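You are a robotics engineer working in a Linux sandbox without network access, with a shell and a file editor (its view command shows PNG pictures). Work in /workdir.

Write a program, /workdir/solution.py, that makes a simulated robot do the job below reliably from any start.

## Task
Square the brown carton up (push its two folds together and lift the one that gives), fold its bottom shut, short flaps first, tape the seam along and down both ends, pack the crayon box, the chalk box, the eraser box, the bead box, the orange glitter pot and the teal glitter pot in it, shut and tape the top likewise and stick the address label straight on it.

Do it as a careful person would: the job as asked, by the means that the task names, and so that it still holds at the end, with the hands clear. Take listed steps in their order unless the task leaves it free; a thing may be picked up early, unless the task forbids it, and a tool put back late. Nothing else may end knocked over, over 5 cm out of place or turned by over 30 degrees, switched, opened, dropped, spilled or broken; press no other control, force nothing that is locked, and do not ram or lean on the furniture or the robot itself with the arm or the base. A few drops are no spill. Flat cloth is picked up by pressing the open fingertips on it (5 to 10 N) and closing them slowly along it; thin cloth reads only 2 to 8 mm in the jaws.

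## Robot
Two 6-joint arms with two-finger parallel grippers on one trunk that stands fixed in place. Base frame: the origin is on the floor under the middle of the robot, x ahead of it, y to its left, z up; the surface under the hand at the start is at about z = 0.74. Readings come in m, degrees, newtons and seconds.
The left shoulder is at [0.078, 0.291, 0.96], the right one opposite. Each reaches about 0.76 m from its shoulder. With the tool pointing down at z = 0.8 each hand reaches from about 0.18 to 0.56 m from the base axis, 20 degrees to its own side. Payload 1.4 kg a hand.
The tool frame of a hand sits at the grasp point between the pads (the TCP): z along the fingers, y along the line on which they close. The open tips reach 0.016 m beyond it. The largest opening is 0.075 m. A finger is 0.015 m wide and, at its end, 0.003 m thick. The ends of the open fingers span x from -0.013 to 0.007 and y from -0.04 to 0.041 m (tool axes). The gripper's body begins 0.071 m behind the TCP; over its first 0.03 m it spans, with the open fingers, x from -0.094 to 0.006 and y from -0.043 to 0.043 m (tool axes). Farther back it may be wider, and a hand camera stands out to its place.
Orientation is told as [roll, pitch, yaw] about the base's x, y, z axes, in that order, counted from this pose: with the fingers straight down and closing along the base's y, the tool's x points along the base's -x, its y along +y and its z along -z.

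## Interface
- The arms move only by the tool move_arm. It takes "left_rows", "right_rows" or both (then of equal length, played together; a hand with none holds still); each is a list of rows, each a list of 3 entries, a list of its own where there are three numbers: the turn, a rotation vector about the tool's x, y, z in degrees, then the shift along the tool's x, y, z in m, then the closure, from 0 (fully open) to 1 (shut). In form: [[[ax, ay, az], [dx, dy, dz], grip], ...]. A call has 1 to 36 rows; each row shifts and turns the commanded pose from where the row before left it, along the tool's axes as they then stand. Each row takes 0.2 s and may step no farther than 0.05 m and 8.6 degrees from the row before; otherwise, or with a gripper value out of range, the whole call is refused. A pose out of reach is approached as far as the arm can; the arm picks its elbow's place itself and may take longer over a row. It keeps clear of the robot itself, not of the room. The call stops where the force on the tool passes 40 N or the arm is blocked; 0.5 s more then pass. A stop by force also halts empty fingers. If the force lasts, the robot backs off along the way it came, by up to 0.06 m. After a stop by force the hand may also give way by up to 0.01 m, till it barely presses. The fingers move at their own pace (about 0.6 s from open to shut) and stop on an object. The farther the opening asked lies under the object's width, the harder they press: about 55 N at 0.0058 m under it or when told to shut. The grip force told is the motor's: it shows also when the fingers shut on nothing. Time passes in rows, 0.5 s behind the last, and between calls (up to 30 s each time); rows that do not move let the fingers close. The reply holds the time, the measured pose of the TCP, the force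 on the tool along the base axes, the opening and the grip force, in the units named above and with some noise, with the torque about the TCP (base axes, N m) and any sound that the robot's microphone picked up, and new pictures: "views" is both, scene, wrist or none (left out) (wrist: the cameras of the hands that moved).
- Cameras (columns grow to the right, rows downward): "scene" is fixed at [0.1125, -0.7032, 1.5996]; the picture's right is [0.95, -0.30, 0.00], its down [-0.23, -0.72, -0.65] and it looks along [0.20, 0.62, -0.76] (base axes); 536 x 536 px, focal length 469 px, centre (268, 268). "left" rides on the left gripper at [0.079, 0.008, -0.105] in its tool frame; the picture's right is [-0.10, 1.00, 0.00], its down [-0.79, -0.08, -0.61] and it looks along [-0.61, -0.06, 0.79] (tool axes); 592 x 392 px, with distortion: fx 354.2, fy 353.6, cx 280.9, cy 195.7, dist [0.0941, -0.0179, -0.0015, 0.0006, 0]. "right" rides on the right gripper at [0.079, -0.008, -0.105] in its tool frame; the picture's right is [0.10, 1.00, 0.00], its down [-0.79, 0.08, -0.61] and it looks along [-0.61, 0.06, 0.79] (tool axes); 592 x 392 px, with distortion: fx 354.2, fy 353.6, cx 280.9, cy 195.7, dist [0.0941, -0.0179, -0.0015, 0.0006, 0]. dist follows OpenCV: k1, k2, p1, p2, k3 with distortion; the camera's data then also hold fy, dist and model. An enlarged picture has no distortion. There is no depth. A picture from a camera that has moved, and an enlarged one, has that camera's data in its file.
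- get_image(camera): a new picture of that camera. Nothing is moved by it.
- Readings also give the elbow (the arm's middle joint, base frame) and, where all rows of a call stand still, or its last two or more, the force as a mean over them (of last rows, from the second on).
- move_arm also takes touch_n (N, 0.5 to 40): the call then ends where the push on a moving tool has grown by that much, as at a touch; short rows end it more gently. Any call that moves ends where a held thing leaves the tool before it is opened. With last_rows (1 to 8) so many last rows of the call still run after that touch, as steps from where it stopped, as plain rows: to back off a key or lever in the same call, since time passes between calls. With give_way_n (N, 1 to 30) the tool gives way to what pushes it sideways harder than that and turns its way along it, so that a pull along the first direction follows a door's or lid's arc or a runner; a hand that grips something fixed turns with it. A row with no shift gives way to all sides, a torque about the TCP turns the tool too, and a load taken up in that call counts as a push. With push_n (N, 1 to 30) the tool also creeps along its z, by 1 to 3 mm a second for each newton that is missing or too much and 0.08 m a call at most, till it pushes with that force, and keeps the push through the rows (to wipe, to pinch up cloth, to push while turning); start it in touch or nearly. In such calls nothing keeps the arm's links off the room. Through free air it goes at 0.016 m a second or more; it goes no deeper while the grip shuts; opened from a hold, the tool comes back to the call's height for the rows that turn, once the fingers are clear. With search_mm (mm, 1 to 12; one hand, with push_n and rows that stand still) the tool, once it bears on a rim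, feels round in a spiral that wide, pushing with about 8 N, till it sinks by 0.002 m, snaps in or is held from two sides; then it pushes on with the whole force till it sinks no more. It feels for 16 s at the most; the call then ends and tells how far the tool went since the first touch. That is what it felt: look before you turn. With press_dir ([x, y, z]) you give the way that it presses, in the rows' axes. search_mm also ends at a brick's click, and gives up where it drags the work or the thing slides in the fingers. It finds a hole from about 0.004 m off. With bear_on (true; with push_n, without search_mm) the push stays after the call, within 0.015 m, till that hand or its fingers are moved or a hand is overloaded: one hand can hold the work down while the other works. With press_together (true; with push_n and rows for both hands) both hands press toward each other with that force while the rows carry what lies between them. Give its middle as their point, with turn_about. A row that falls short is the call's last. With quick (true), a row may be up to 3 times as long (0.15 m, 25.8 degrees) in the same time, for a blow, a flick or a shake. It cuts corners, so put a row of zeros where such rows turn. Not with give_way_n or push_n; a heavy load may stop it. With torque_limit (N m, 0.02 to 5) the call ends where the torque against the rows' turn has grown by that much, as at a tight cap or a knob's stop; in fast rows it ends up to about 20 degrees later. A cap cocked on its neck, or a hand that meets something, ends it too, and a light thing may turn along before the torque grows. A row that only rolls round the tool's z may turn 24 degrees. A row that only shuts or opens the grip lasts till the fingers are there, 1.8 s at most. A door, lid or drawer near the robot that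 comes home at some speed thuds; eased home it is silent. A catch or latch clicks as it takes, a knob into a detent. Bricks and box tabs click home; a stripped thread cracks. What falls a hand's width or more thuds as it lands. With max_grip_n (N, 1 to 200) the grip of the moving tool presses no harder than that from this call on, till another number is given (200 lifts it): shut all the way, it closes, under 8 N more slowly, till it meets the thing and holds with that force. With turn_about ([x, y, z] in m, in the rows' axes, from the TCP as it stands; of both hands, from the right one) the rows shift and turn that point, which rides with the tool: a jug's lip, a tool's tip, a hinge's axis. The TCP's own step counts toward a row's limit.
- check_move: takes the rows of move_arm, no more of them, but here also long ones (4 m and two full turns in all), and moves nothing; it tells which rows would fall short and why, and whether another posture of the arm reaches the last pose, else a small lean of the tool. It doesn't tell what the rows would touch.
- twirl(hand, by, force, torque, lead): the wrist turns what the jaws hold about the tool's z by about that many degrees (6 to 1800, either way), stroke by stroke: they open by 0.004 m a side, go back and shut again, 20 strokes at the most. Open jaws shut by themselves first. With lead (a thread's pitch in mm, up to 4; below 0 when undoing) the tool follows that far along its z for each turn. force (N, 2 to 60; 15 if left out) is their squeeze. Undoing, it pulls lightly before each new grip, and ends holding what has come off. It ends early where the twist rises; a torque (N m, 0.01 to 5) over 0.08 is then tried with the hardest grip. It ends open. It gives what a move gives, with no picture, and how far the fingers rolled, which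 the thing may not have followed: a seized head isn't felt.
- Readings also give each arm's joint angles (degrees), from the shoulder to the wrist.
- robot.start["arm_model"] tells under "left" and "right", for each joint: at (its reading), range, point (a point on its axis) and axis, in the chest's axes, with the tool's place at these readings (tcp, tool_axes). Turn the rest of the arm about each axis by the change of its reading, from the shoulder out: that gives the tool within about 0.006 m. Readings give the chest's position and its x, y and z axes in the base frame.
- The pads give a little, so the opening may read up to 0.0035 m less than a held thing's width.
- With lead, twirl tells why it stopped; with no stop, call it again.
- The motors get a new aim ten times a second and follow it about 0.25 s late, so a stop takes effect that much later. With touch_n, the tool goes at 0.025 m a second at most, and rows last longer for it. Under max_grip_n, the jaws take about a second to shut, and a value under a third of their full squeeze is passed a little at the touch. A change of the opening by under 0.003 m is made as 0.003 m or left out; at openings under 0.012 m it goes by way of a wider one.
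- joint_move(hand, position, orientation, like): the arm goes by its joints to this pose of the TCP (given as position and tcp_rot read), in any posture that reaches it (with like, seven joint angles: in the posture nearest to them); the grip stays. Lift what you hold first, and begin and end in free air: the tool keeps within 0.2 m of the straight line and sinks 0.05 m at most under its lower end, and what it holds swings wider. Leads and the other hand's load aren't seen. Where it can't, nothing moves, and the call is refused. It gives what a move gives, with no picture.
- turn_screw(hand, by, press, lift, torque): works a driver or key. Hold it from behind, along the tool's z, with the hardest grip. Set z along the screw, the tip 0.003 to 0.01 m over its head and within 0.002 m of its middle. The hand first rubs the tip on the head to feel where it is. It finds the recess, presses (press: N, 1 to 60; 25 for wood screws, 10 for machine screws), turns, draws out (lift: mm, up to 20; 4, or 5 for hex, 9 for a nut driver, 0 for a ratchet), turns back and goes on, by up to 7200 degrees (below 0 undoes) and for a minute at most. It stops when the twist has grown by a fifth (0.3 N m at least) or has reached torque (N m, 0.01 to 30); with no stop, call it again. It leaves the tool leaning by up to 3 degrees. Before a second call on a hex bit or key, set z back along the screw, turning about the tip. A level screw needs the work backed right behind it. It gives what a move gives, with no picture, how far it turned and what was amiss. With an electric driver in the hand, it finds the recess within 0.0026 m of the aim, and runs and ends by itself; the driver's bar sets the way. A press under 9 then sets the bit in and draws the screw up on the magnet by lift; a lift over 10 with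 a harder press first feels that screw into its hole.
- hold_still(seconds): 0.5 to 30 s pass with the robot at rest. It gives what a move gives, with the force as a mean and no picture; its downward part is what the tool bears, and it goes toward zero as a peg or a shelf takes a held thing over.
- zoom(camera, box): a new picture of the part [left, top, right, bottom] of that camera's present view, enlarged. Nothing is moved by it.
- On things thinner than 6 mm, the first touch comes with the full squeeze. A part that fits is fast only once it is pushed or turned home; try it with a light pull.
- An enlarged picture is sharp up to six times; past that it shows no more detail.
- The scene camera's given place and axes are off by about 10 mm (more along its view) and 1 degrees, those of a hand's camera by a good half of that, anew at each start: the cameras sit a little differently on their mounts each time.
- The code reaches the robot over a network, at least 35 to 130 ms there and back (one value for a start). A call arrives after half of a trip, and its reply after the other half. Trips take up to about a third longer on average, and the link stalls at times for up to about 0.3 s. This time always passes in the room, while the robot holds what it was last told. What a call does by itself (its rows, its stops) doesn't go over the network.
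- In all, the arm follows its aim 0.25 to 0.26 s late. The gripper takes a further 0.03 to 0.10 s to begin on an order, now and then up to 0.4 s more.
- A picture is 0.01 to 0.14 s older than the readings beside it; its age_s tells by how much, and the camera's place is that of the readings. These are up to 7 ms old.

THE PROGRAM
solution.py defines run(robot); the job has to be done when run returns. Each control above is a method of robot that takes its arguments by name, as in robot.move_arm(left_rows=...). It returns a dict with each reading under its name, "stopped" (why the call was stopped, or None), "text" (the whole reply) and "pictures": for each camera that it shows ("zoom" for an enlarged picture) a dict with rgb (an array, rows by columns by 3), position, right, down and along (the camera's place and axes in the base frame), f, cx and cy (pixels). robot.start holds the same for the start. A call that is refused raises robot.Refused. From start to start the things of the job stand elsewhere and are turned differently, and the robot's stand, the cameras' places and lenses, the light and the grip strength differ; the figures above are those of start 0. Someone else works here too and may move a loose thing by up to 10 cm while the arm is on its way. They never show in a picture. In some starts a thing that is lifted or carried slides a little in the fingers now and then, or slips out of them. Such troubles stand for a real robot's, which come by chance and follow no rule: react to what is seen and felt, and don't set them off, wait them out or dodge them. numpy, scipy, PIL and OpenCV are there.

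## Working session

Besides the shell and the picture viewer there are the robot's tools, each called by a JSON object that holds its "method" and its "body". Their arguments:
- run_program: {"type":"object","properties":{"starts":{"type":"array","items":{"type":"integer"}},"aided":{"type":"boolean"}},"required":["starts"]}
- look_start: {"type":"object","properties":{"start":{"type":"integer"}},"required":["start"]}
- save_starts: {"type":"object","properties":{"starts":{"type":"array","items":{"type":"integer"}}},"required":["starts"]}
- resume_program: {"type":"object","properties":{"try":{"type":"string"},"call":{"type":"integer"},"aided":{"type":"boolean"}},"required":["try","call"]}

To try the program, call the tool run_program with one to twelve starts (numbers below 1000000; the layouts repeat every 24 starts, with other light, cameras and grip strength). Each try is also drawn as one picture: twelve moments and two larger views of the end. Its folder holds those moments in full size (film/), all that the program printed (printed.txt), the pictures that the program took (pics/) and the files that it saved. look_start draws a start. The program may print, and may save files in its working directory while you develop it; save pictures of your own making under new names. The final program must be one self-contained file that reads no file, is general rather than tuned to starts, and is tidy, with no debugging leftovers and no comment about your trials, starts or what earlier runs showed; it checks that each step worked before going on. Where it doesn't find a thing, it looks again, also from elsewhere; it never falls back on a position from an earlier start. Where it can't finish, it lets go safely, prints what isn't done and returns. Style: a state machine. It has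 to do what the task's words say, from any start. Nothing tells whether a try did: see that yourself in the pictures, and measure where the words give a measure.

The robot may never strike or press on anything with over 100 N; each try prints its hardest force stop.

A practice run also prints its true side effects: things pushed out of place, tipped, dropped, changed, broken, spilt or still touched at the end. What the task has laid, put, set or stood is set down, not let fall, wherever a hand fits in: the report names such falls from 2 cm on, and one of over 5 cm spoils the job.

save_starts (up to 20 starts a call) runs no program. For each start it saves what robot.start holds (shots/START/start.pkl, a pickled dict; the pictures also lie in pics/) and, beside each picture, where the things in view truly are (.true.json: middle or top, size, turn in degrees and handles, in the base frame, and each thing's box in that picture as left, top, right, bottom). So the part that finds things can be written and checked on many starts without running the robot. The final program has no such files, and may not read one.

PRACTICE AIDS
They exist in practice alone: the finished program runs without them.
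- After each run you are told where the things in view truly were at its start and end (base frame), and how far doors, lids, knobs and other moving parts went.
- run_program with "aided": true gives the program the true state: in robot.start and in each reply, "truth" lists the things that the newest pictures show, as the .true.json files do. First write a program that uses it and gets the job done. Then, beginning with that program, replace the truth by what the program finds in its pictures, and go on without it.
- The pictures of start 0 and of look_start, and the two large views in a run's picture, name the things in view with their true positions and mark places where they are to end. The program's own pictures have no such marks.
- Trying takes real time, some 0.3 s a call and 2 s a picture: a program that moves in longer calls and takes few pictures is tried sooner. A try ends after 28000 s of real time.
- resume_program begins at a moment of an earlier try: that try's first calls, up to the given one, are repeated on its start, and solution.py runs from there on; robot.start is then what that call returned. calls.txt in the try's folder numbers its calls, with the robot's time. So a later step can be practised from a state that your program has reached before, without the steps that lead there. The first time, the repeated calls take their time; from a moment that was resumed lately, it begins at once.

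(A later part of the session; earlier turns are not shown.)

View /workdir/tmp/m.png

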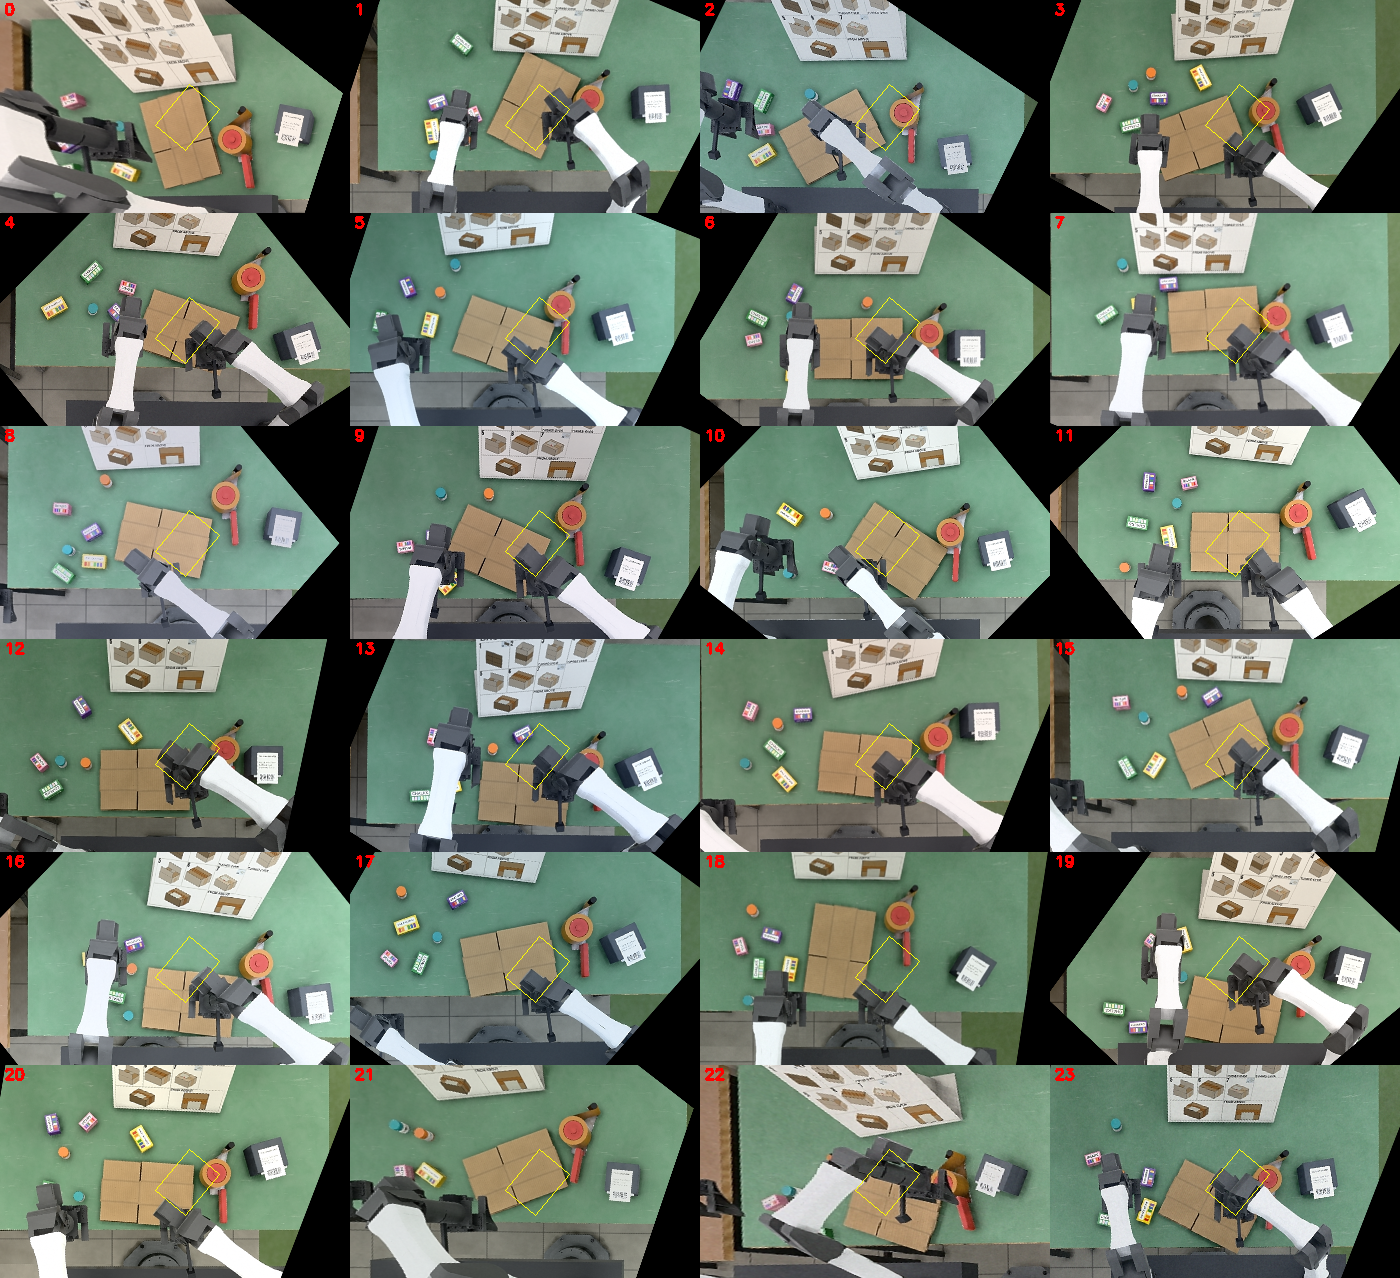

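```bash
cd /workdir && cat src/*.py > tmp/lib.py && cat > dev/reach11.py <<'E'
import sys; sys.path.insert(0,'/workdir/dev')
from off import *
import lib, time, re; lib.ints=ints
b=fake_body()
class Stop(Exception): pass
def stop(*a): raise Stop
lib.press_flap=stop
L=[]
def lg(*a):
    s=[x for x in a if isinstance(x,str) and x.startswith('(')][0]; v=[int(x) for x in re.findall(r'-?\d+',s)]
    if 'attitude' in a[0] and a[1]=='right': v.pop(1)
    L.append(min(v))
lib.log=lg
lower=OPEN if sys.argv[1]=='b' else SHUT
for x in (.45,.48,.51):
  for y in (-.01,-.04,-.07):
    s=''
    for yaw in (-30,-38,-46):
      C=standing(x,y,yaw,lower=lower); L.clear(); b.right.carry()
      try: shut_flaps(b,C._replace(upper=(0,55 if lower==OPEN else 0,0,0)))
      except Stop: pass
      b.right.carry(REVERSED.inverse(),GUN_BALLS,4.3,vec(.02,0,.028)); b.right.width=.022
      C=C._replace(upper=SHUT); T=Taping(b,C)
      keys=[(-.145,-.045,-15),(-.12,0,-10),(-.04,.012,18),(.04,.012,33),(.09,.012,44),(.12,.01,52),(.12,-.045,52),(.12,-.045,20)]
      P=stack([T.pose(*k) for k in keys]); q=b.right.angles(P)
      b.attitude('left',[T.seam@vec(0,-.06,.002)],[TABLE_TOP],[C.hull],q[2:]); e=b.ease('right',P,[TABLE_TOP],width=.022)
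      s+=' | %d: '%yaw+' '.join('%3d'%v for v in L+[e.min()])
    print(x,y,s,flush=True)
E
(python3 dev/reach11.py b > tmp/rb.txt & python3 dev/reach11.py t > tmp/rt.txt; wait); echo "cols: foot toe LEFT RIGHT pin holddown gun"; cat tmp/rb.txt; echo; cat tmp/rt.txt
```

```text
cols: foot toe LEFT RIGHT pin holddown gun
0.45 -0.01  | -30:  14  16  17  18   9  18  19 | -38:  19  16  13  19  16   7  26 | -46:  16  15  14  19  19 -24  32
0.45 -0.04  | -30:  15  16  17  21   2  18  16 | -38:  18  16  16  19  16  17  22 | -46:  19  15  16  20  19  -9  28
0.45 -0.07  | -30:  15  16  16  27   2  17  13 | -38:  17  16  16  19  18  19  19 | -46:  19  15  17  20  26   0  25
0.48 -0.01  | -30:   6  14  12  19   9  19  19 | -38:  16  18  17  17  17   2  25 | -46:  17  16  17  18  13 -23  32
0.48 -0.04  | -30:   6  15  12  19   2  19  16 | -38:  16  18  17  18  16  15  22 | -46:  17  16  17  18  20 -16  29
0.48 -0.07  | -30:   6  15  12  18   2  19  13 | -38:  16  18  17  18  11  15  19 | -46:  16  16  17  18  24  -8  25
0.51 -0.01  | -30: -14  11  17  18  10  19 -16 | -38:   3  15  17  19  17   0  25 | -46:  15  17  17  20  15  -5  32
0.51 -0.04  | -30: -11  11  17  21   6  19 -17 | -38:   6  16  12  19  19  12  22 | -46:  14  14  17  20  13 -29  29
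0.51 -0.07  | -30: -11  11  17  20   5  19 -18 | -38:  10  16  12  19  13  15  19 | -46:  16  15  17  20  17 -19  25

0.45 -0.01  | -30:  11  16  -7  18  14  18  -9 | -38:  17  16  -4  19  22   8   0 | -46:  17  15 -13  19  29  -6  10
0.45 -0.04  | -30:  14  14  -3  18   4  18  -9 | -38:  16  13  -2  19  21  17   0 | -46:  14  15  -9  20  19   0  10
0.45 -0.07  | -30:  11  15  -2  18   1  18  -9 | -38:  17  14  -2  19  21  19   0 | -46:  16  15  -7  20  25   0  10
0.48 -0.01  | -30: -20  18   0  20   9  18   5 | -38:  15  16  -3  17  16  12  12 | -46:  19  16  -3  18  25 -11  12
0.48 -0.04  | -30: -18  15   2  20   2  19   5 | -38:  12  14  -4  18  16  17  12 | -46:  18  16   1  18  19  -2  12
0.48 -0.07  | -30: -19  15   2  19   0  19   5 | -38:  13  15  -2  18  17  18  12 | -46:  17  14   3  18  20   0  12
0.51 -0.01  | -30: -37  17  10  18   9  19  13 | -38: -13  16  10  19  17   5  15 | -46:  12  15   4  20  17 -13  17
0.51 -0.04  | -30: -38  18  13  18   2  19  13 | -38:  -4  14   9  19  17  14  15 | -46:  14  16   9  20  15  -4  16
0.51 -0.07  | -30: -38  14  16  21   2  19  11 | -38: -13  15  13  19  15  14  15 | -46:  14  14  10  20  19   0  16
```

```bash
cd /workdir; cat > dev/reach12.py <<'E'
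import sys; sys.path.insert(0,'/workdir/dev')
from off import *
import lib, time; lib.ints=ints
b=fake_body()
def box_at(x,y,yaw,th):
    C=Carton(Pose(vec(x,y,0),rot(Z,yaw)@rot(Y,th)),90.,SHUT,OPEN)
    low=corners_of(C.hull)[:,2].min()
    return C._replace(pose=C.pose.shifted((TABLE-low+(.012 if 0<abs(th)<180 else 0))*Z))
def jaws(C,side,phi,beta,cx=0,cz=0):
    n=Y if side==RIGHT else -Y
    y=cos(phi)*X+sin(phi)*Z
    return C.pose@tip_at(vec(cx,0,cz)-n*(SHORT/2+SKIN+.007*abs(sin(beta))),axes(cos(beta)*n+sin(beta)*np.cross(y,n),y=y))
BETA=np.arange(-55,56,5)
ths=np.arange(0,181,22.5)
for hand,side in (('right',RIGHT),('left',LEFT)):
  for x,y,yaw in ((.48,-.05,-38),(.48,-.03,-20),(.48,0,0),(.52,.03,-20),(.52,0,0)):
    for d in (1,-1):
        Cs=[box_at(x,y,yaw,d*t) for t in ths]; res=[]
        for phi in range(0,360,15):
            res.append([b.ease(hand,stack([jaws(C,side,phi,be,0,-.01) for be in BETA]),[TABLE_TOP],touched=[C.hull],width=.06).max() for C in Cs])
        res=np.array(res)
        k=res.min(1).argmax(); k1=res[:,:5].min(1).argmax(); k2=res[:,4:].min(1).argmax()
        print(hand,x,y,yaw,d,'one',15*k,ints(res[k]),'| two',15*k1,ints(res[k1,:5]),15*k2,ints(res[k2,4:]))
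    if hand=='left':
        for d in (1,):
            Cs=[box_at(x,y,yaw,d*t) for t in ths]
            print('   tip',ints([b.ease('left',tip_at(C.pose@vec(0,SHORT/2+.005,-.01),ATTITUDES),[TABLE_TOP],touched=[C.hull],width=0).max() for C in Cs]))
E
python3 dev/reach12.py
```

```text
right 0.48 -0.05 -38 1 one 285 (0,-7,18,21,25,30,26,15,4) | two 225 (20,27,30,30,20) 315 (19,24,28,29,17)
right 0.48 -0.05 -38 -1 one 105 (7,16,24,31,27,21,14,-6,0) | two 135 (19,28,30,27,20) 30 (14,21,31,27,20)
right 0.48 -0.03 -20 1 one 225 (23,30,27,20,11,5,-1,0,4) | two 240 (13,27,30,25,18) 315 (22,30,27,20,11)
right 0.48 -0.03 -20 -1 one 45 (4,14,3,4,11,20,27,30,16) | two 150 (17,25,30,30,17) 45 (11,20,27,30,16)
right 0.48 0 0 1 one 180 (23,14,-2,-3,2,22,20,18,17) | two 60 (22,19,17,17,16) 150 (22,19,17,17,17)
right 0.48 0 0 -1 one 0 (17,18,20,24,5,-3,-2,19,20) | two 345 (18,18,19,22,15) 240 (15,18,18,19,18)
right 0.52 0.03 -20 1 one 240 (19,33,33,27,20,14,11,2,7) | two 240 (19,33,33,27,20) 330 (20,31,33,27,20)
right 0.52 0.03 -20 -1 one 60 (8,8,12,13,19,27,33,30,11) | two 150 (20,27,33,33,22) 45 (14,21,30,33,20)
right 0.52 0 0 1 one 210 (24,23,16,-1,-4,4,19,22,19) | two 75 (18,22,19,18,18) 165 (17,22,19,18,19)
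right 0.52 0 0 -1 one 345 (19,18,20,22,21,6,-4,-1,20) | two 345 (19,18,20,22,21) 240 (9,19,19,20,21)
left 0.48 -0.05 -38 1 one 210 (26,-51,-51,-33,-43,-14,4,2,1) | two 300 (-19,4,17,19,21) 30 (-21,1,15,19,19)
left 0.48 -0.05 -38 -1 one 120 (-36,-27,-61,-60,18,24,18,2,-15) | two 210 (26,25,18,7,-12) 120 (18,24,18,2,-15)
   tip (24,24,24,24,23,24,24,24,24)
left 0.48 -0.03 -20 1 one 330 (-33,-38,-11,19,23,27,30,-13,-31) | two 270 (8,29,31,32,15) 0 (7,29,31,32,22)
left 0.48 -0.03 -20 -1 one 210 (32,30,29,4,-29,-30,-29,20,19) | two 180 (13,32,31,29,11) 90 (6,32,31,29,6)
   tip (29,28,28,28,29,27,28,29,29)
left 0.48 0 0 1 one 0 (23,14,-2,-3,2,22,20,18,17) | two 240 (22,19,17,17,16) 330 (22,19,17,17,17)
left 0.48 0 0 -1 one 180 (17,18,20,24,5,-3,-2,19,20) | two 165 (18,18,19,22,15) 60 (15,18,18,19,18)
   tip (32,32,32,32,32,32,32,32,32)
left 0.52 0.03 -20 1 one 90 (0,11,10,9,-13,-27,-29,-27,7) | two 90 (0,11,10,9,-13) 180 (0,11,10,9,-6)
left 0.52 0.03 -20 -1 one 225 (29,27,14,-21,-22,-27,-28,10,10) | two 195 (28,29,28,25,-12) 105 (22,29,28,19,-17)
   tip (29,29,29,29,29,25,29,29,28)
left 0.52 0 0 1 one 30 (24,23,16,-1,-4,4,19,22,19) | two 255 (18,22,19,18,18) 345 (17,22,19,18,19)
left 0.52 0 0 -1 one 165 (19,18,20,22,21,6,-4,-1,20) | two 165 (19,18,20,22,21) 60 (9,19,19,20,21)
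   tip (32,32,32,32,32,32,32,32,32)
```

```bash
cd /workdir
python3 dev/short.py runs/071_start14/log.txt | sed -n '/== held/,/begun/p'
```

```text
== held #244 t425 wall 158
  #250 (-121,-45,-15,3,0) (-113,2,-55) trim (0,-1,6)
  #251 (-113,-45,-15,5,0) (-114,1,-55) trim (0,-2,12)
  #252 t443 move_arm !!  heard: rip
  #252 (-113,-30,-15,5,0) (-114,-3,-39) trim (0,0,17)
  #253 (-113,-15,-15,5,0) (-113,-2,-17) trim (0,1,18)
  #254 t445 move_arm !!  heard: rip
  #254 (-113,-6,-10,5,0) (-106,-3,13) trim (0,3,7)
  #255 t447 move_arm !!  heard: rip
  #255 (-98,12,-5,1,-3) (-66,4,19) trim (-19,0,-6)
  #256 (-85,12,4,0,-6) (-81,-4,19) trim (-21,2,-6)
  #257 t449 move_arm !!  heard: rip
  #257 (-65,12,10,0,-6) (-86,-7,20) trim (-8,6,-6)
  #258 t451 move_arm !!  heard: rip
  #258 (-40,12,18,0,-6) (-62,-2,19) trim (5,8,-6)
#258 t451 begun l (444,9,917) e(3,-7,8) r(-2,-1,0) f(3,-2,-18) w70 | r (523,-30,1122) e(5,-4,13) r(0,-3,0) f(0,1,-6) w22
```

```bash
cd /workdir && python3 - <<'E'
s=open('src/g3_tape.py').read()
s=s.replace("ROLLER, ROLLER_RADIUS = vec(.137, -.051, .029), .012","ROLLER, ROLLER_RADIUS = vec(.143, -.05, .029), .012")
s=s.replace("""            self.roll(wall, z, -10, 5)
""","""            self.roll(wall, z, -10, 4)
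""")
s=s.replace("""        for x in (-.085, -.065, -.04):
            self.roll(x, ROLLER_RADIUS, 30 + 300 * x, 0, -6)
""","""        self.trim[0] = 0
        for x in (-.085, -.065, -.04, -.02):
            if x > self.roller[0] or x == -.02:
                self.roll(x, ROLLER_RADIUS, 25 + 250 * x, 0, -6)
""")
s=s.replace("""        for x in (0, .04, .075, END - .01):
            self.roll(x, ROLLER_RADIUS, 25 + 200 * x, 0, -6)""","""        for x in (.01, .045, .075, END - .01):
            self.roll(x, ROLLER_RADIUS, 25 + 250 * x, 0, -6)""")
s=s.replace("self.roll(x, top, 48, 0, -3)","self.roll(x, top, 52, 0, -3)").replace("-.006), 50, -3, 0)","-.006), 52, -4, 0)")
s=s.replace("((-.04, .012, 18), (.04, .012, 33), (.12, .01, 48), (.12, -.045, 52))","((-.02, .012, 20), (.04, .012, 35), (.09, .012, 48), (.12, .01, 52), (.12, -.045, 52))")
open('src/g3_tape.py','w').write(s)
s=open('src/g2_flaps.py').read()
s=s.replace("""    keys = pinch_keys(carton.upper[LEFT], 15, 33, 50, 68) + [clear_of(68, .02)]
""","""    most = 68 if carton.lower == OPEN else 57
    keys = pinch_keys(carton.upper[LEFT], 15, 33, 47, most) + [clear_of(most, .02)]
""")
s=s.replace("((68, .05), (90, .042))","((most, .05), (90, .042))").replace("shorts_down.folded([LEFT], 68)","shorts_down.folded([LEFT], most)")
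open('src/g2_flaps.py','w').write(s)
E
cat > src/g4_turn.py <<'E'


# ---------------------------------------------------------------- turning the carton over

def tumbled(carton, angle, lift=0.0):
    """The carton turned end over end about its middle and resting on the table, or a little above it."""
    turned = carton._replace(pose=carton.pose @ Pose(np.zeros(3), rot(Y, angle)))
    return turned._replace(pose=turned.pose.shifted((TABLE + lift - corners_of(turned.hull)[:, 2].min()) * Z))


def on_right_wall(carton, spin, lean):
    """Open fingertips on the right wall, their line spun in the wall's plane and the hand leaning about it."""
    line = rot(Y, -spin) @ X
    point = vec(0, -SHORT / 2 - SKIN - .007 * abs(sin(lean)), -.005)
    return carton.pose @ tip_at(point, axes(rot(line, lean) @ Y, y=line))


def quarter_turn(body, carton, dbg=lambda tag: None):
    """Clamp the long walls between the open right jaws and a left fingertip, and turn the carton a quarter."""
    parts = np.linspace(0, 1, 7)
    cartons = [tumbled(carton, 90 * part, .01 if 0 < part < 1 else -.002 * part) for part in parts]
    inward = carton.pose.R[:, 1]
    spins, leans = range(0, 360, 15), np.arange(-50, 51, 5)
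    rooms = np.array([body.ease("right", stack([on_right_wall(c, spin, lean) for spin in spins for lean in leans]),
                                [TABLE_TOP], touched=[c.hull], width=.06).reshape(len(spins), -1) for c in cartons])
    options = [(spin, np.round(np.interp(parts, (0, .5, 1), (first, middle, last))).astype(int)) for spin in range(len(spins))
               for first in range(0, len(leans), 2) for middle in range(0, len(leans), 2) for last in range(0, len(leans), 2)]
    costs = [crowding(rooms[range(len(parts)), spin, way], 22) + 2 * (np.diff(way) ** 2).sum() for spin, way in options]
    spin, way = options[np.argmin(costs)]
    log("  turn", spins[spin], leans[way], ints(rooms[range(len(parts)), spin, way]))
    right = [on_right_wall(c, spins[spin], lean) for c, lean in zip(cartons, leans[way])]
    pivots = [c.pose @ vec(0, SHORT / 2 + SKIN + .004, -.005) for c in cartons]
    sweep = block(level(*carton.pose.p, heading(inward) - 90), (-.17, -.07, -.2), (.17, SHORT / 2 + SKIN, .22))
    R = body.attitude("left", pivots[::3], [TABLE_TOP], [sweep], [])
    left = [tip_at(pivot, R) for pivot in pivots]

    body.approach("right", right[0].shifted(-.02 * inward), closure(.06), 0)
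    body.approach("left", left[0].shifted(.02 * inward), 1, 0)
    body.move(left[0], right[0], speed=.04)
    body.move([-7 * inward] * 3, [7 * inward] * 3); dbg("clamped")
    body.move(left[1:4], right[1:4], speed=.06, spin=25); dbg("half")
    body.move(left[4:], right[4:], speed=.06, spin=25); dbg("down")
    body.move([FREE, left[-1].shifted(.025 * inward)], [FREE, right[-1].shifted(-.025 * inward)], speed=.06)
    return tumbled(carton, 90)
E
python3 - <<'E'
s=open('/workdir/dev/x45.py').read()
s=s.replace("W=standing(.48,-.03,-40)","W=standing(.47,-.055,-38)")
s=s.replace("""checkpoint('taped')
""","""checkpoint('taped'); state='taped'
    if state=='taped':
        job.C=sq(job.C,upper=SHUT,lower=OPEN); body.things['gun']=block(job.rest,(-.155,-.065,0),(.155,.065,.06))
        for k in (1,2):
            body.things['carton']=job.C; C0=job.C
            def d2(t):
                arms(t); true_carton(C0._replace(pose=C0.pose@Pose(np.zeros(3),rot(Y,dict(clamped=0,half=45,down=90)[t]))),t+str(k))
            job.C=quarter_turn(body,job.C,d2); job.C=sq(true_carton(job.C,'free%d'%k),upper=SHUT,lower=OPEN)
        C=job.C; job.C=body.things['carton']=standing(*C.pose.p[:2],C.pose.yaw+180,lower=SHUT); body.park('left','right'); snap('upright',C.pose.p); checkpoint('upright')
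""")
open('/workdir/dev/x45.py','w').write(s)
E
cat src/*.py > tmp/lib.py; cat > tmp/t.py <<'E'
import sys; sys.path.insert(0,'/workdir/dev')
from off import *
import lib, time; lib.ints=ints
b=fake_body()
class Stop(Exception): pass
def stop(*a): raise Stop
b.approach=stop
C=standing(.48,-.055,-38,upper=SHUT)
for c in (C,tumbled(C,90)):
    t=time.time()
    try: quarter_turn(b,c)
    except Stop: print(time.time()-t)
E
python3 tmp/t.py; dev/b.sh dev/x45.py runs/047_start14/ck_0135_put.pkl
```

```text
  turn 225 [30 30 30 30 25 25 20] (17,23,27,27,30,24,17)
  attitude left (21,21,21) (-13,-73,-67)
0.7210166454315186
  turn 315 [30 30 30 30 30 30 30] (16,21,27,27,27,24,14)
  attitude left (21,21,21) (-13,-73,-67)
0.7094733715057373
resume: runs/047_start14/ck_0135_put.pkl
```

{"method": "resume_program", "body": {"try": "047_start14", "call": 135, "aided": true}}

```text
start 14: the program ran to its end; ended at 417 s after 105 calls; force stops 0; side effects: mailing left bottom is still touched; mailing back bottom is still touched; picture: runs/072_start14/film.png
truly, at the start (base frame, m): brown carton middle [0.458, 0.111, 0.742], turned -97.0 degrees; crayon box middle [0.397, 0.357, 0.75], turned -139.0 degrees; brown carton inside top [0.419, 0.116, 0.818], turned -97.0 degrees; chalk box middle [0.515, 0.395, 0.752], turned -133.0 degrees; eraser box middle [0.652, 0.281, 0.754], turned -88.0 degrees; bead box middle [0.668, 0.488, 0.755], turned 157.0 degrees; orange glitter pot middle [0.612, 0.379, 0.761], turned -89.0 degrees; teal glitter pot middle [0.458, 0.507, 0.761], turned 27.0 degrees; address label middle [0.58, -0.406, 0.815], turned -89.0 degrees; brown carton back bottom flap middle [0.357, -0.027, 0.751], turned to 0.0 degrees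 (shut 90.0, open 0.0); brown carton back wall middle [0.44, -0.037, 0.751], turned to 178.0 degrees (shut 90.0, open 0.0); brown carton front bottom flap middle [0.375, 0.122, 0.742], turned to 0.0 degrees (shut 90.0, open 0.0); brown carton left bottom flap middle [0.383, 0.151, 0.748], turned to 0.0 degrees (shut 90.0, open 0.0); brown carton left wall middle [0.462, 0.141, 0.748], turned to 2.0 degrees (shut 90.0, open 0.0); brown carton back top flap middle [0.523, -0.048, 0.751], turned to 0.0 degrees (shut 90.0, open 0.0); brown carton front top flap middle [0.542, 0.101, 0.742], turned to 0.0 degrees (shut 90.0, open 0.0)
truly, at the end (base frame, m): brown carton middle [0.338, -0.134, 0.861], turned -55.0 degrees; crayon box middle [0.397, 0.357, 0.75], turned -139.0 degrees; brown carton inside top [0.402, -0.09, 0.899], turned -55.0 degrees; chalk box middle [0.515, 0.395, 0.752], turned -133.0 degrees; eraser box middle [0.652, 0.281, 0.754], turned -88.0 degrees; bead box middle [0.668, 0.488, 0.755], turned 157.0 degrees; orange glitter pot middle [0.612, 0.379, 0.761], turned -89.0 degrees; teal glitter pot middle [0.458, 0.507, 0.761], turned 27.0 degrees; brown carton left bottom flap middle [0.359, -0.03, 0.879], turned to 125.6 degrees (shut 90.0, open 0.0); brown carton left wall middle [0.341, -0.004, 0.859], turned to 88.7 degrees (shut 90.0, open 0.0); brown carton back wall middle [0.466, -0.05, 0.857], turned to 91.3 degrees (shut 90.0, open 0.0); brown carton back bottom flap middle [0.451, -0.06, 0.936], turned to 32.2 degrees (shut 90.0, open 0.0); brown carton left top flap middle [0.339, -0.005, 0.779], turned to -0.8 degrees (shut 90.0, open 0.0); brown carton right bottom flap middle [0.443, -0.148, 0.903], turned to 86.8 degrees (shut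 90.0, open 0.0); brown carton back top flap middle [0.476, -0.043, 0.776], turned to -21.7 degrees (shut 90.0, open 0.0); brown carton front bottom flap middle [0.356, -0.122, 0.939], turned to 32.5 degrees (shut 90.0, open 0.0)
truly, parts that move: brown carton back bottom flap turns from 90 (shut) to 0 (open) degrees: 0 at the start, -10.4 to 58.2 on the way, 32.2 at the end; brown carton back wall turns from 90 (shut) to 0 (open) degrees: 178 at the start, 89.8 to 178 on the way, 91.3 at the end; brown carton front bottom flap turns from 90 (shut) to 0 (open) degrees: 0 at the start, -0.4 to 62 on the way, 32.5 at the end; brown carton left bottom flap turns from 90 (shut) to 0 (open) degrees: 0 at the start, 0 to 125.6 on the way, 125.6 at the end; brown carton left wall turns from 90 (shut) to 0 (open) degrees: 2 at the start, 2 to 90.2 on the way, 88.7 at the end; brown carton back top flap turns from 90 (shut) to 0 (open) degrees: 0 at the start, -21.7 to 1.7 on the way, -21.7 at the end; brown carton front top flap turns from 90 (shut) to 0 (open) degrees: 0 at the start, 0 to 0.5 on the way, 0.5 at the end; brown carton right wall turns from 90 (shut) to 0 (open) degrees: 85.4 at the start, 84.1 to 90.2 on the way, 89.7 at the end
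```

```bash
cd /workdir && dev/l.sh 4 0.6 hold cut taped clamped1 half1 down1 free1 half2 down2 upright > tmp/o.txt; sed -n '/ shut  /,$p' tmp/o.txt | cut -c1-200
```

```text
   #240 shut  Kb:32 Lb:126 Rb:87 tube (402,-92,859) yaw -55 axis (-2,-1,-100) th 89
== shut #240 t417 wall 238
end #240 t417 wall 238

ls: cannot access 's*hold*.jpg': No such file or directory
ls: cannot access 's*cut*.jpg': No such file or directory
ls: cannot access 's*taped*.jpg': No such file or directory
ls: cannot access 's*clamped1*.jpg': No such file or directory
ls: cannot access 's*half1*.jpg': No such file or directory
ls: cannot access 's*down1*.jpg': No such file or directory
ls: cannot access 's*free1*.jpg': No such file or directory
ls: cannot access 's*half2*.jpg': No such file or directory
ls: cannot access 's*down2*.jpg': No such file or directory
ls: cannot access 's*upright*.jpg': No such file or directory
```

View /workdir/tmp/m.png

```text
The path /workdir/tmp/m.png does not exist. Please provide a valid path.
```

```bash
cd /workdir && dev/l.sh 4 0.55 near fork toe foot _33 _68 pinned both | cut -c1-200 | sed -n '4,$p'
```

```text
   gun 152 [0.313, -0.498, 0.769] 49.0 0
#152 t260 start l (241,561,932) e(-1,-1,-2) r(-1,1,0) f(-1,0,-3) w40 | r (242,-560,928) e(0,2,-6) r(1,1,1) f(0,-1,7) w50
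   #153 start  tube (488,33,861) yaw -51 th 85
  hold right F (0.0, -36, 1) (22,37,37,21,5,18,44)
  cup [10. 70.] 19
  cup [10. 65.] 57
#167 t300 leaned l (243,564,933) e(1,2,-1) r(0,0,0) f(0,-1,-1) w50 | r (521,-95,982) e(0,0,-2) r(0,0,0) f(-4,-1,4) w45
   #168 leaned  Kb:-10 Fb:0 Lb:1 Rb:22 tube (481,-51,861) yaw -38 th 89
== leaned #168 t300 wall 82
  stance F (0.02, 24, -10) (20,15,21,24,23,18,11)
#179 t319 creased l (244,564,933) e(2,2,0) r(0,0,0) f(0,-1,-1) w50 | r (495,-14,974) e(-2,1,-14) r(-1,2,0) f(-2,-2,4) w0
   #180 creased  Kb:-10 Fb:0 Lb:1 Rb:63 tube (480,-52,861) yaw -38 th 89
== creased #180 t319 wall 101
  stance F (0.015, 21, -10) (23,20,20,21,21,16,17,16)
  stance N (0.015, 12, -5) (37,29,28,27,25,17,19,18)
  hold left L (-0.09, 64, -1) (48,39,36,27,37,23,18)
  hold left R (0.05, -36, 1) (41,52,60,37,19,47,45)
  attitude right (17,8,28,28,24,28,28,28,36,36,22,36,36,36) (29,51,-81)
#191 t335 near l (244,565,934) e(2,3,0) r(0,0,0) f(0,-1,-1) w50 | r (426,5,905) e(-11,4,-1) r(1,3,1) f(2,1,-9) w0
   #192 near  Kb:-10 Fb:0 Lb:97 Rb:79 tube (480,-52,861) yaw -38 th 89
#197 t346 fork l (476,50,898) e(1,0,-3) r(0,1,0) f(5,-3,-8) w35 | r (429,-4,893) e(-8,-5,-14) r(-3,1,0) f(1,0,-2) w0
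   #198 fork  Kb:-10 Fb:0 Lb:114 Rb:80 tube (481,-52,861) yaw -38 th 89
#209 t363 toe l (475,51,895) e(0,0,-7) r(0,1,0) f(4,-3,-7) w35 | r (468,4,909) e(5,1,4) r(0,-1,0) f(1,1,-6) w0
   #210 toe  Kb:-10 Fb:0 Lb:114 Rb:108 tube (476,-45,861) yaw -37 th 87
#211 t364 foot l (465,72,951) e(3,1,0) r(0,-1,1) f(-8,5,5) w35 | r (469,3,901) e(11,-5,-3) r(-1,-2,0) f(-1,2,-6) w0
   #212 foot  Kb:-10 Fb:0 Lb:95 Rb:119 tube (475,-46,861) yaw -37 th 88
#214 t370 33 l (443,45,945) e(1,0,0) r(-1,0,1) f(-3,1,0) w2 | r (486,-11,995) e(1,2,-4) r(0,0,0) f(0,-1,3) w0
   #215 33  Kb:32 Fb:0 Lb:82 Rb:87 tube (477,-45,862) yaw -38 th 88
#217 t372 68 l (435,35,933) e(1,0,1) r(-2,0,0) f(-6,2,0) w2 | r (486,-11,996) e(1,2,-4) r(0,0,0) f(1,-1,3) w0
   #218 68  Kb:56 Fb:0 Lb:86 Rb:88 tube (476,-45,862) yaw -38 th 88
#225 t387 pinned l (392,10,961) e(0,0,0) r(0,0,0) f(-4,2,0) w20 | r (554,-52,926) e(5,10,14) r(2,-3,1) f(0,-1,-15) w0
   #226 pinned  Kb:46 Fb:10 Lb:85 Rb:88 tube (454,-71,861) yaw -38 th 88
#230 t404 leaned l (423,-43,976) e(-2,-3,-6) r(-1,0,0) f(-2,4,3) w45 | r (544,-63,902) e(-5,-1,-10) r(-1,1,1) f(-1,-1,-10) w0
   #231 leaned  Kb:38 Fb:33 Lb:86 Rb:85 tube (435,-72,859) yaw -53 axis (-3,-2,-100) th 90
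#237 t414 both l (412,2,883) e(-13,11,-26) r(3,4,1) f(3,-2,-16) w70 | r (520,-78,865) e(-29,-16,-46) r(-6,8,0) f(0,-1,-4) w0
   #238 both  Kb:34 Lb:126 Rb:88 tube (400,-93,859) yaw -57 axis (-2,-1,-100) th 90
#239 t417 shut l (412,2,882) e(-13,11,-27) r(2,4,1) f(2,-2,-16) w70 | r (553,-58,954) e(4,4,3) r(0,-2,1) f(-2,-2,1) w0
   #240 shut  Kb:32 Lb:126 Rb:87 tube (402,-92,859) yaw -55 axis (-2,-1,-100) th 89
== shut #240 t417 wall 238
end #240 t417 wall 238
```

View /workdir/tmp/m.png

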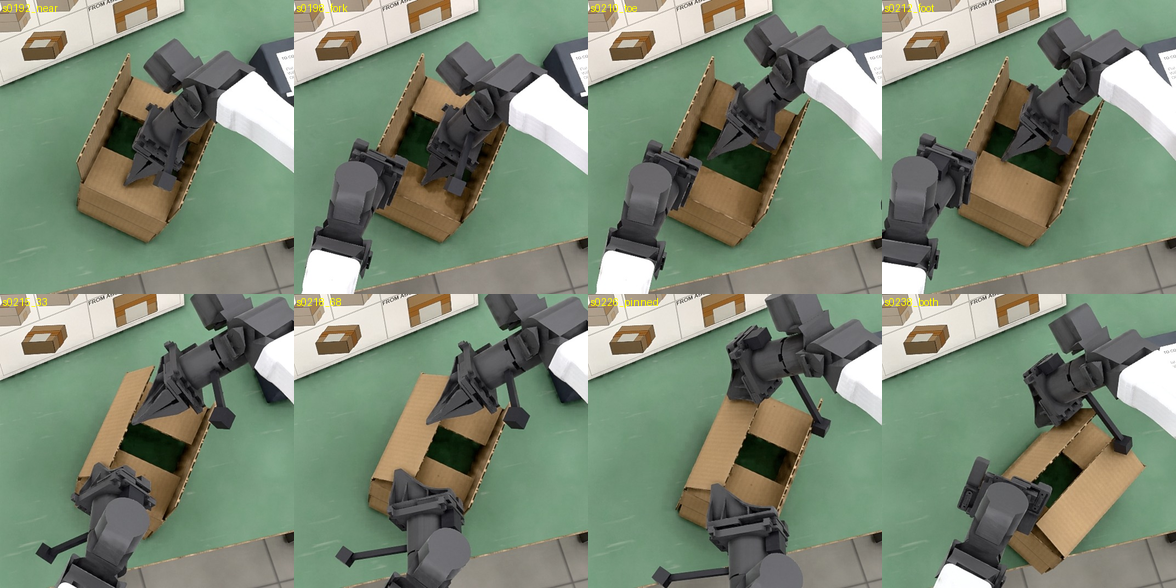

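```bash
cd /workdir; cat > tmp/t.py <<'E'
import sys; sys.path.insert(0,'/workdir/dev')
from off import *
import lib, time; lib.ints=ints
b=fake_body()
for x in (.45,.48):
  C=standing(x,-.055,-38,lower=SHUT)
  for hold in ((-.09,64,-1),(-.08,56,-1),(-.08,48,-1),(-.07,72,-1)):
    print(x,hold); why(b,'left',[astride(C,LEFT,hold,k) for k in (Key(33,33,0,.045),Key(68,68,0,.045),clear_of(68,.02))],[TABLE_TOP,STAND],0)
E
python3 tmp/t.py
```

```text
0.45 (-0.09, 64, -1)
    j(49,16,146,-50,113,-25):29 o1 b6 39 | j(60,40,143,-81,135,-59):7 o1 b6 -22 | j(67,36,139,-71,141,-56):17 o1 b6 -40
0.45 (-0.08, 56, -1)
    j(50,16,136,-32,117,-21):39 o1 b6 71 | j(61,39,134,-64,143,-54):24 o1 b6 -8 | j(67,36,130,-52,148,-49):20 o1 b6 -21
0.45 (-0.08, 48, -1)
    j(50,16,128,-15,120,-17):47 o1 b6 98 | j(62,38,127,-45,150,-45):18 o1 b6 3 | j(68,36,121,-31,154,-38):14 o1 b6 1
0.45 (-0.07, 72, -1)
    j(46,23,147,-66,107,-29):22 o1 b6 25 | j(56,44,143,-90,124,-63):-2 o1 b6 -10 | j(64,40,140,-83,131,-62):5 o1 b6 -28
0.48 (-0.09, 64, -1)
    j(45,19,141,-49,109,-27):34 o1 b6 57 | j(56,41,139,-79,130,-61):9 o1 b6 3 | j(62,38,136,-71,137,-58):17 o1 b6 -15
0.48 (-0.08, 56, -1)
    j(46,19,132,-31,113,-24):43 o1 b6 88 | j(57,40,131,-64,139,-56):24 o1 b6 17 | j(63,38,127,-54,144,-52):24 o1 b6 -0
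0.48 (-0.08, 48, -1)
    j(47,20,123,-15,117,-19):51 o1 b0 99 | j(58,40,123,-47,146,-49):22 o1 b6 27 | j(64,38,118,-35,151,-43):17 o1 b6 16
0.48 (-0.07, 72, -1)
    j(42,26,142,-64,103,-30):24 o1 b6 48 | j(52,45,138,-88,120,-64):0 o1 b6 15 | j(59,41,136,-81,127,-63):7 o1 b6 -3
```

```bash
cd /workdir && python3 - <<'E'
s=open('src/g2_flaps.py').read()
s=s.replace("    most = 68 if carton.lower == OPEN else 57\n","    most = 70\n").replace("15, 33, 47, most","15, 33, 52, most")
s=s.replace("((most, .05), (90, .042))","((most, .056), (80, .05), (90, .044))")
s=s.replace("""body.move(right=(tip_at(pin[0], R), -4 * Z), speed=.06)""","""body.move(right=(tip_at(pin[0], R), -5 * Z - carton.pose.R[:, 1]), speed=.06)""")
s=s.replace("""    body.move(right=[(tip_at(pin[1], R), -5 * Z), -15 * Z], speed=.06); dbg("pinned")""","""    body.move(right=[(tip_at(pin[1], R), -7 * Z - carton.pose.R[:, 1]), (tip_at(pin[2], R), -8 * Z), -14 * Z], speed=.05); dbg("pinned")""")
open('src/g2_flaps.py','w').write(s)
s=open('/workdir/dev/x45.py').read()
s=s.replace("""checkpoint('upright')
""","""checkpoint('upright')
        body.travel('left',astride(standing(.5,-.055,-38,lower=SHUT),LEFT,(-.09,64,-1),Key(50,50,0,.045)).shifted(.13*Z-.05*X+.1*Y))
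        for x in (.5,.48,.46,.44,.42):
            P=astride(standing(x,-.055,-38,lower=SHUT),LEFT,(-.09,64,-1),Key(68,68,0,.045)); q=body.left.angles(P); p,R,_,_=chain('left',q); st=body.left.sent.inverse()@Pose(p[0],R[0])
            r=SPY._r.check_move(left_rows=[[rotvec(st.R).tolist(),st.p.tolist(),1.]]); log(x,round(1000*body.clearance('left',q[None],[],width=0)[0]),r['text'][:200])
""")
open('/workdir/dev/x45.py','w').write(s)
E
dev/b.sh dev/x45.py runs/072_start14/ck_0180_creased.pkl
```

```text
resume: runs/072_start14/ck_0180_creased.pkl
```

{"method": "resume_program", "body": {"try": "072_start14", "call": 180, "aided": true}}

```text
start 14: the program ran to its end; ended at 414 s after 56 calls; force stops 1, the hardest at 40 N; side effects: mailing left bottom is still touched; mailing front bottom is still touched; picture: runs/073_start14/film.png
truly, at the start (base frame, m): brown carton middle [0.458, 0.111, 0.742], turned -97.0 degrees; crayon box middle [0.397, 0.357, 0.75], turned -139.0 degrees; brown carton inside top [0.419, 0.116, 0.818], turned -97.0 degrees; chalk box middle [0.515, 0.395, 0.752], turned -133.0 degrees; eraser box middle [0.652, 0.281, 0.754], turned -88.0 degrees; bead box middle [0.668, 0.488, 0.755], turned 157.0 degrees; orange glitter pot middle [0.612, 0.379, 0.761], turned -89.0 degrees; teal glitter pot middle [0.458, 0.507, 0.761], turned 27.0 degrees; address label middle [0.58, -0.406, 0.815], turned -89.0 degrees; brown carton back bottom flap middle [0.357, -0.027, 0.751], turned to 0.0 degrees (shut 90.0, open 0.0); brown carton back wall middle [0.44, -0.037, 0.751], turned to 178.0 degrees (shut 90.0, open 0.0); brown carton front bottom flap middle [0.375, 0.122, 0.742], turned to 0.0 degrees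 (shut 90.0, open 0.0); brown carton left bottom flap middle [0.383, 0.151, 0.748], turned to 0.0 degrees (shut 90.0, open 0.0); brown carton left wall middle [0.462, 0.141, 0.748], turned to 2.0 degrees (shut 90.0, open 0.0); brown carton back top flap middle [0.523, -0.048, 0.751], turned to 0.0 degrees (shut 90.0, open 0.0); brown carton front top flap middle [0.542, 0.101, 0.742], turned to 0.0 degrees (shut 90.0, open 0.0)
truly, at the end (base frame, m): brown carton middle [0.445, -0.079, 0.861], turned -50.0 degrees; crayon box middle [0.397, 0.357, 0.75], turned -139.0 degrees; brown carton inside top [0.504, -0.029, 0.901], turned -50.0 degrees; chalk box middle [0.515, 0.395, 0.752], turned -133.0 degrees; eraser box middle [0.652, 0.281, 0.754], turned -88.0 degrees; bead box middle [0.668, 0.488, 0.755], turned 157.0 degrees; orange glitter pot middle [0.612, 0.379, 0.761], turned -89.0 degrees; teal glitter pot middle [0.458, 0.507, 0.761], turned 27.0 degrees; brown carton left bottom flap middle [0.456, 0.03, 0.886], turned to 116.2 degrees (shut 90.0, open 0.0); brown carton right bottom flap middle [0.545, -0.08, 0.906], turned to 85.3 degrees (shut 90.0, open 0.0); brown carton left wall middle [0.433, 0.055, 0.861], turned to 92.3 degrees (shut 90.0, open 0.0); brown carton front bottom flap middle [0.447, -0.077, 0.945], turned to 3.4 degrees (shut 90.0, open 0.0); brown carton back bottom flap middle [0.536, 0.006, 0.931], turned to 51.5 degrees (shut 90.0, open 0.0); brown carton right wall middle [0.571, -0.108, 0.861], turned to 92.3 degrees (shut 90.0, open 0.0); brown carton left top flap middle [0.432, 0.055, 0.782], turned to -1.3 degrees (shut 90.0, open 0.0); brown carton back wall middle [0.558, 0.025, 0.861], turned to 87.7 degrees (shut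 90.0, open 0.0)
truly, parts that move: brown carton back bottom flap turns from 90 (shut) to 0 (open) degrees: 0 at the start, -10.4 to 89.9 on the way, 51.5 at the end; brown carton back wall turns from 90 (shut) to 0 (open) degrees: 178 at the start, 87.7 to 178 on the way, 87.7 at the end; brown carton front bottom flap turns from 90 (shut) to 0 (open) degrees: 0 at the start, -3.9 to 3.4 on the way, 3.4 at the end; brown carton left bottom flap turns from 90 (shut) to 0 (open) degrees: 0 at the start, 0 to 116.2 on the way, 116.2 at the end; brown carton left wall turns from 90 (shut) to 0 (open) degrees: 2 at the start, 2 to 92.3 on the way, 92.3 at the end; brown carton back top flap turns from 90 (shut) to 0 (open) degrees: 0 at the start, 0 to 1.3 on the way, 0.3 at the end; brown carton front top flap turns from 90 (shut) to 0 (open) degrees: 0 at the start, 0 to 0 on the way, 0 at the end; brown carton right wall turns from 90 (shut) to 0 (open) degrees: 85.4 at the start, 84.1 to 92.3 on the way, 92.3 at the end
```

```bash
cd /workdir && dev/l.sh 4 0.6 pinned hold cut taped clamped1 half1 down1 free1 half2 down2 upright > tmp/o.txt; sed -n '/ 68 /,$p' tmp/o.txt | grep -v "heard: rip" | cut -c1-200
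```

```text
#214 t370 68 l (430,32,926) e(-1,1,3) r(-3,0,1) f(-5,2,0) w2 | r (484,-11,992) e(-1,2,-7) r(0,1,0) f(1,-1,3) w0
   #215 68  Kb:68 Fb:-4 Lb:88 Rb:88 tube (472,-44,864) yaw -38 axis (2,0,-100) th 90
  #222 t385 move_arm !! stopped in row 5 (right hand): the force on the tool passed its limit at 40 N (the readings are from after the stop); the commanded pose is now the measured one stops so far: 1
#222 t385 pinned l (387,4,936) e(1,1,-5) r(0,0,0) f(-4,2,-1) w20 | r (532,-76,911) e(0,0,0) r(0,0,0) f(0,0,0) w0
   #223 pinned  Kb:90 Fb:-1 Lb:90 Rb:90 tube (474,-41,861) yaw -33 th 91
  #224 t393 move_arm !!  stops so far: 1, the hardest at 40 N
  #225 t394 move_arm !!  stops so far: 1, the hardest at 40 N
  #226 t402 move_arm !!  stops so far: 1, the hardest at 40 N
#226 t402 leaned l (430,-48,984) e(4,-7,3) r(-1,-2,-1) f(-2,5,3) w45 | r (533,-81,914) e(1,-5,3) r(-2,0,-1) f(0,0,1) w0
   #227 leaned  Kb:52 Fb:3 Lb:89 Rb:85 tube (491,-36,861) yaw -45 th 92
  #228 t405 move_arm !!  stops so far: 1, the hardest at 40 N
  #229 t406 move_arm !!  stops so far: 1, the hardest at 40 N
  #230 t407 move_arm !!  stops so far: 1, the hardest at 40 N
  #231 t408 move_arm !!  stops so far: 1, the hardest at 40 N
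  #232 t411 move_arm !!  stops so far: 1, the hardest at 40 N
  #233 t413 move_arm !!  stops so far: 1, the hardest at 40 N
#233 t413 both l (422,-10,896) e(-3,0,-13) r(1,1,-1) f(-3,2,-12) w70 | r (534,-80,914) e(2,-4,3) r(-1,-1,-1) f(0,0,1) w0
   #234 both  Kb:52 Fb:3 Lb:116 Rb:85 tube (502,-27,861) yaw -50 th 92
  #235 t414 move_arm !!  stops so far: 1, the hardest at 40 N
#235 t414 shut l (422,-9,895) e(-3,0,-14) r(1,1,-1) f(-3,2,-12) w70 | r (540,-78,958) e(8,-2,7) r(0,-3,-1) f(-2,-1,1) w0
   #236 shut  Kb:52 Fb:3 Lb:116 Rb:85 tube (502,-27,861) yaw -50 th 92
== shut #236 t414 wall 137
end #236 t414 wall 137

ls: cannot access 's*hold*.jpg': No such file or directory
ls: cannot access 's*cut*.jpg': No such file or directory
ls: cannot access 's*taped*.jpg': No such file or directory
ls: cannot access 's*clamped1*.jpg': No such file or directory
ls: cannot access 's*half1*.jpg': No such file or directory
ls: cannot access 's*down1*.jpg': No such file or directory
ls: cannot access 's*free1*.jpg': No such file or directory
ls: cannot access 's*half2*.jpg': No such file or directory
ls: cannot access 's*down2*.jpg': No such file or directory
ls: cannot access 's*upright*.jpg': No such file or directory
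```

View /workdir/tmp/m.png

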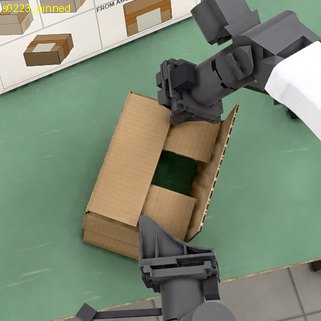

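```bash
cd /workdir && sed -n 218,224p runs/073_start14/calls.txt | cut -c1-200; cat > tmp/t.py <<'E'
import sys; sys.path.insert(0,'/workdir/dev')
from off import *
import lib, itertools; lib.ints=ints
b=fake_body()
def jac(hand,q):
    p,R,_,_=chain(hand,q+.01*np.vstack([np.zeros(6),np.eye(6)]))
    return np.c_[(p[1:]-p[0]),Rotation.from_matrix(R[1:]@R[0].T).as_rotvec()]/np.radians(.01)
for z in ((29,51,-81),(13,73,-67),(10,58,-81)):
    k=np.argsort(np.linalg.norm(ATTITUDES[:,:,2]-unit(vec(*z)),axis=1))[:12]
    P=tip_at(vec(.54,-.07,.912),ATTITUDES[k]); q=b.right.angles(P); q=q[np.argmax(room_in_joints(q))]
    W=np.linalg.inv(jac('right',q))[:3]*STIFFNESS*FRICTION
    print(z,ints(q),W.round(1),max(norm(W@vec(*s)-14*Z) for s in itertools.product((1,-1),repeat=6)))
E
python3 tmp/t.py
```

```text
218 378.9 s move_arm
219 379.9 s move_arm
220 381.4 s move_arm
221 383.6 s move_arm
222 385.2 s move_arm
223 385.3 s zoom
224 392.6 s move_arm
(29, 51, -81) (22,33,78,36,68,-62) [[-0.3  5.7 -7.9  0.5 -0.1 -0.1]
 [ 0.7  2.1 -2.7  0.   0.2  0.3]
 [ 0.  -0.8 -3.9  0.7  0.   0. ]] 23.202486450074634
(13, 73, -67) (15,40,70,42,46,-55) [[-0.2  6.6 -9.6  0.7 -0.  -0.1]
 [ 0.7  1.  -1.2 -0.3  0.2  0.4]
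 [-0.  -0.8 -3.9  0.7 -0.  -0. ]] 24.741445694996724
(10, 58, -81) (19,40,66,52,58,-85) [[-0.2  6.9 -9.9  0.7 -0.  -0.1]
 [ 0.7  1.8 -2.4 -0.1  0.1  0.3]
 [ 0.  -0.3 -4.6  0.7  0.   0. ]] 26.246474401415416
```

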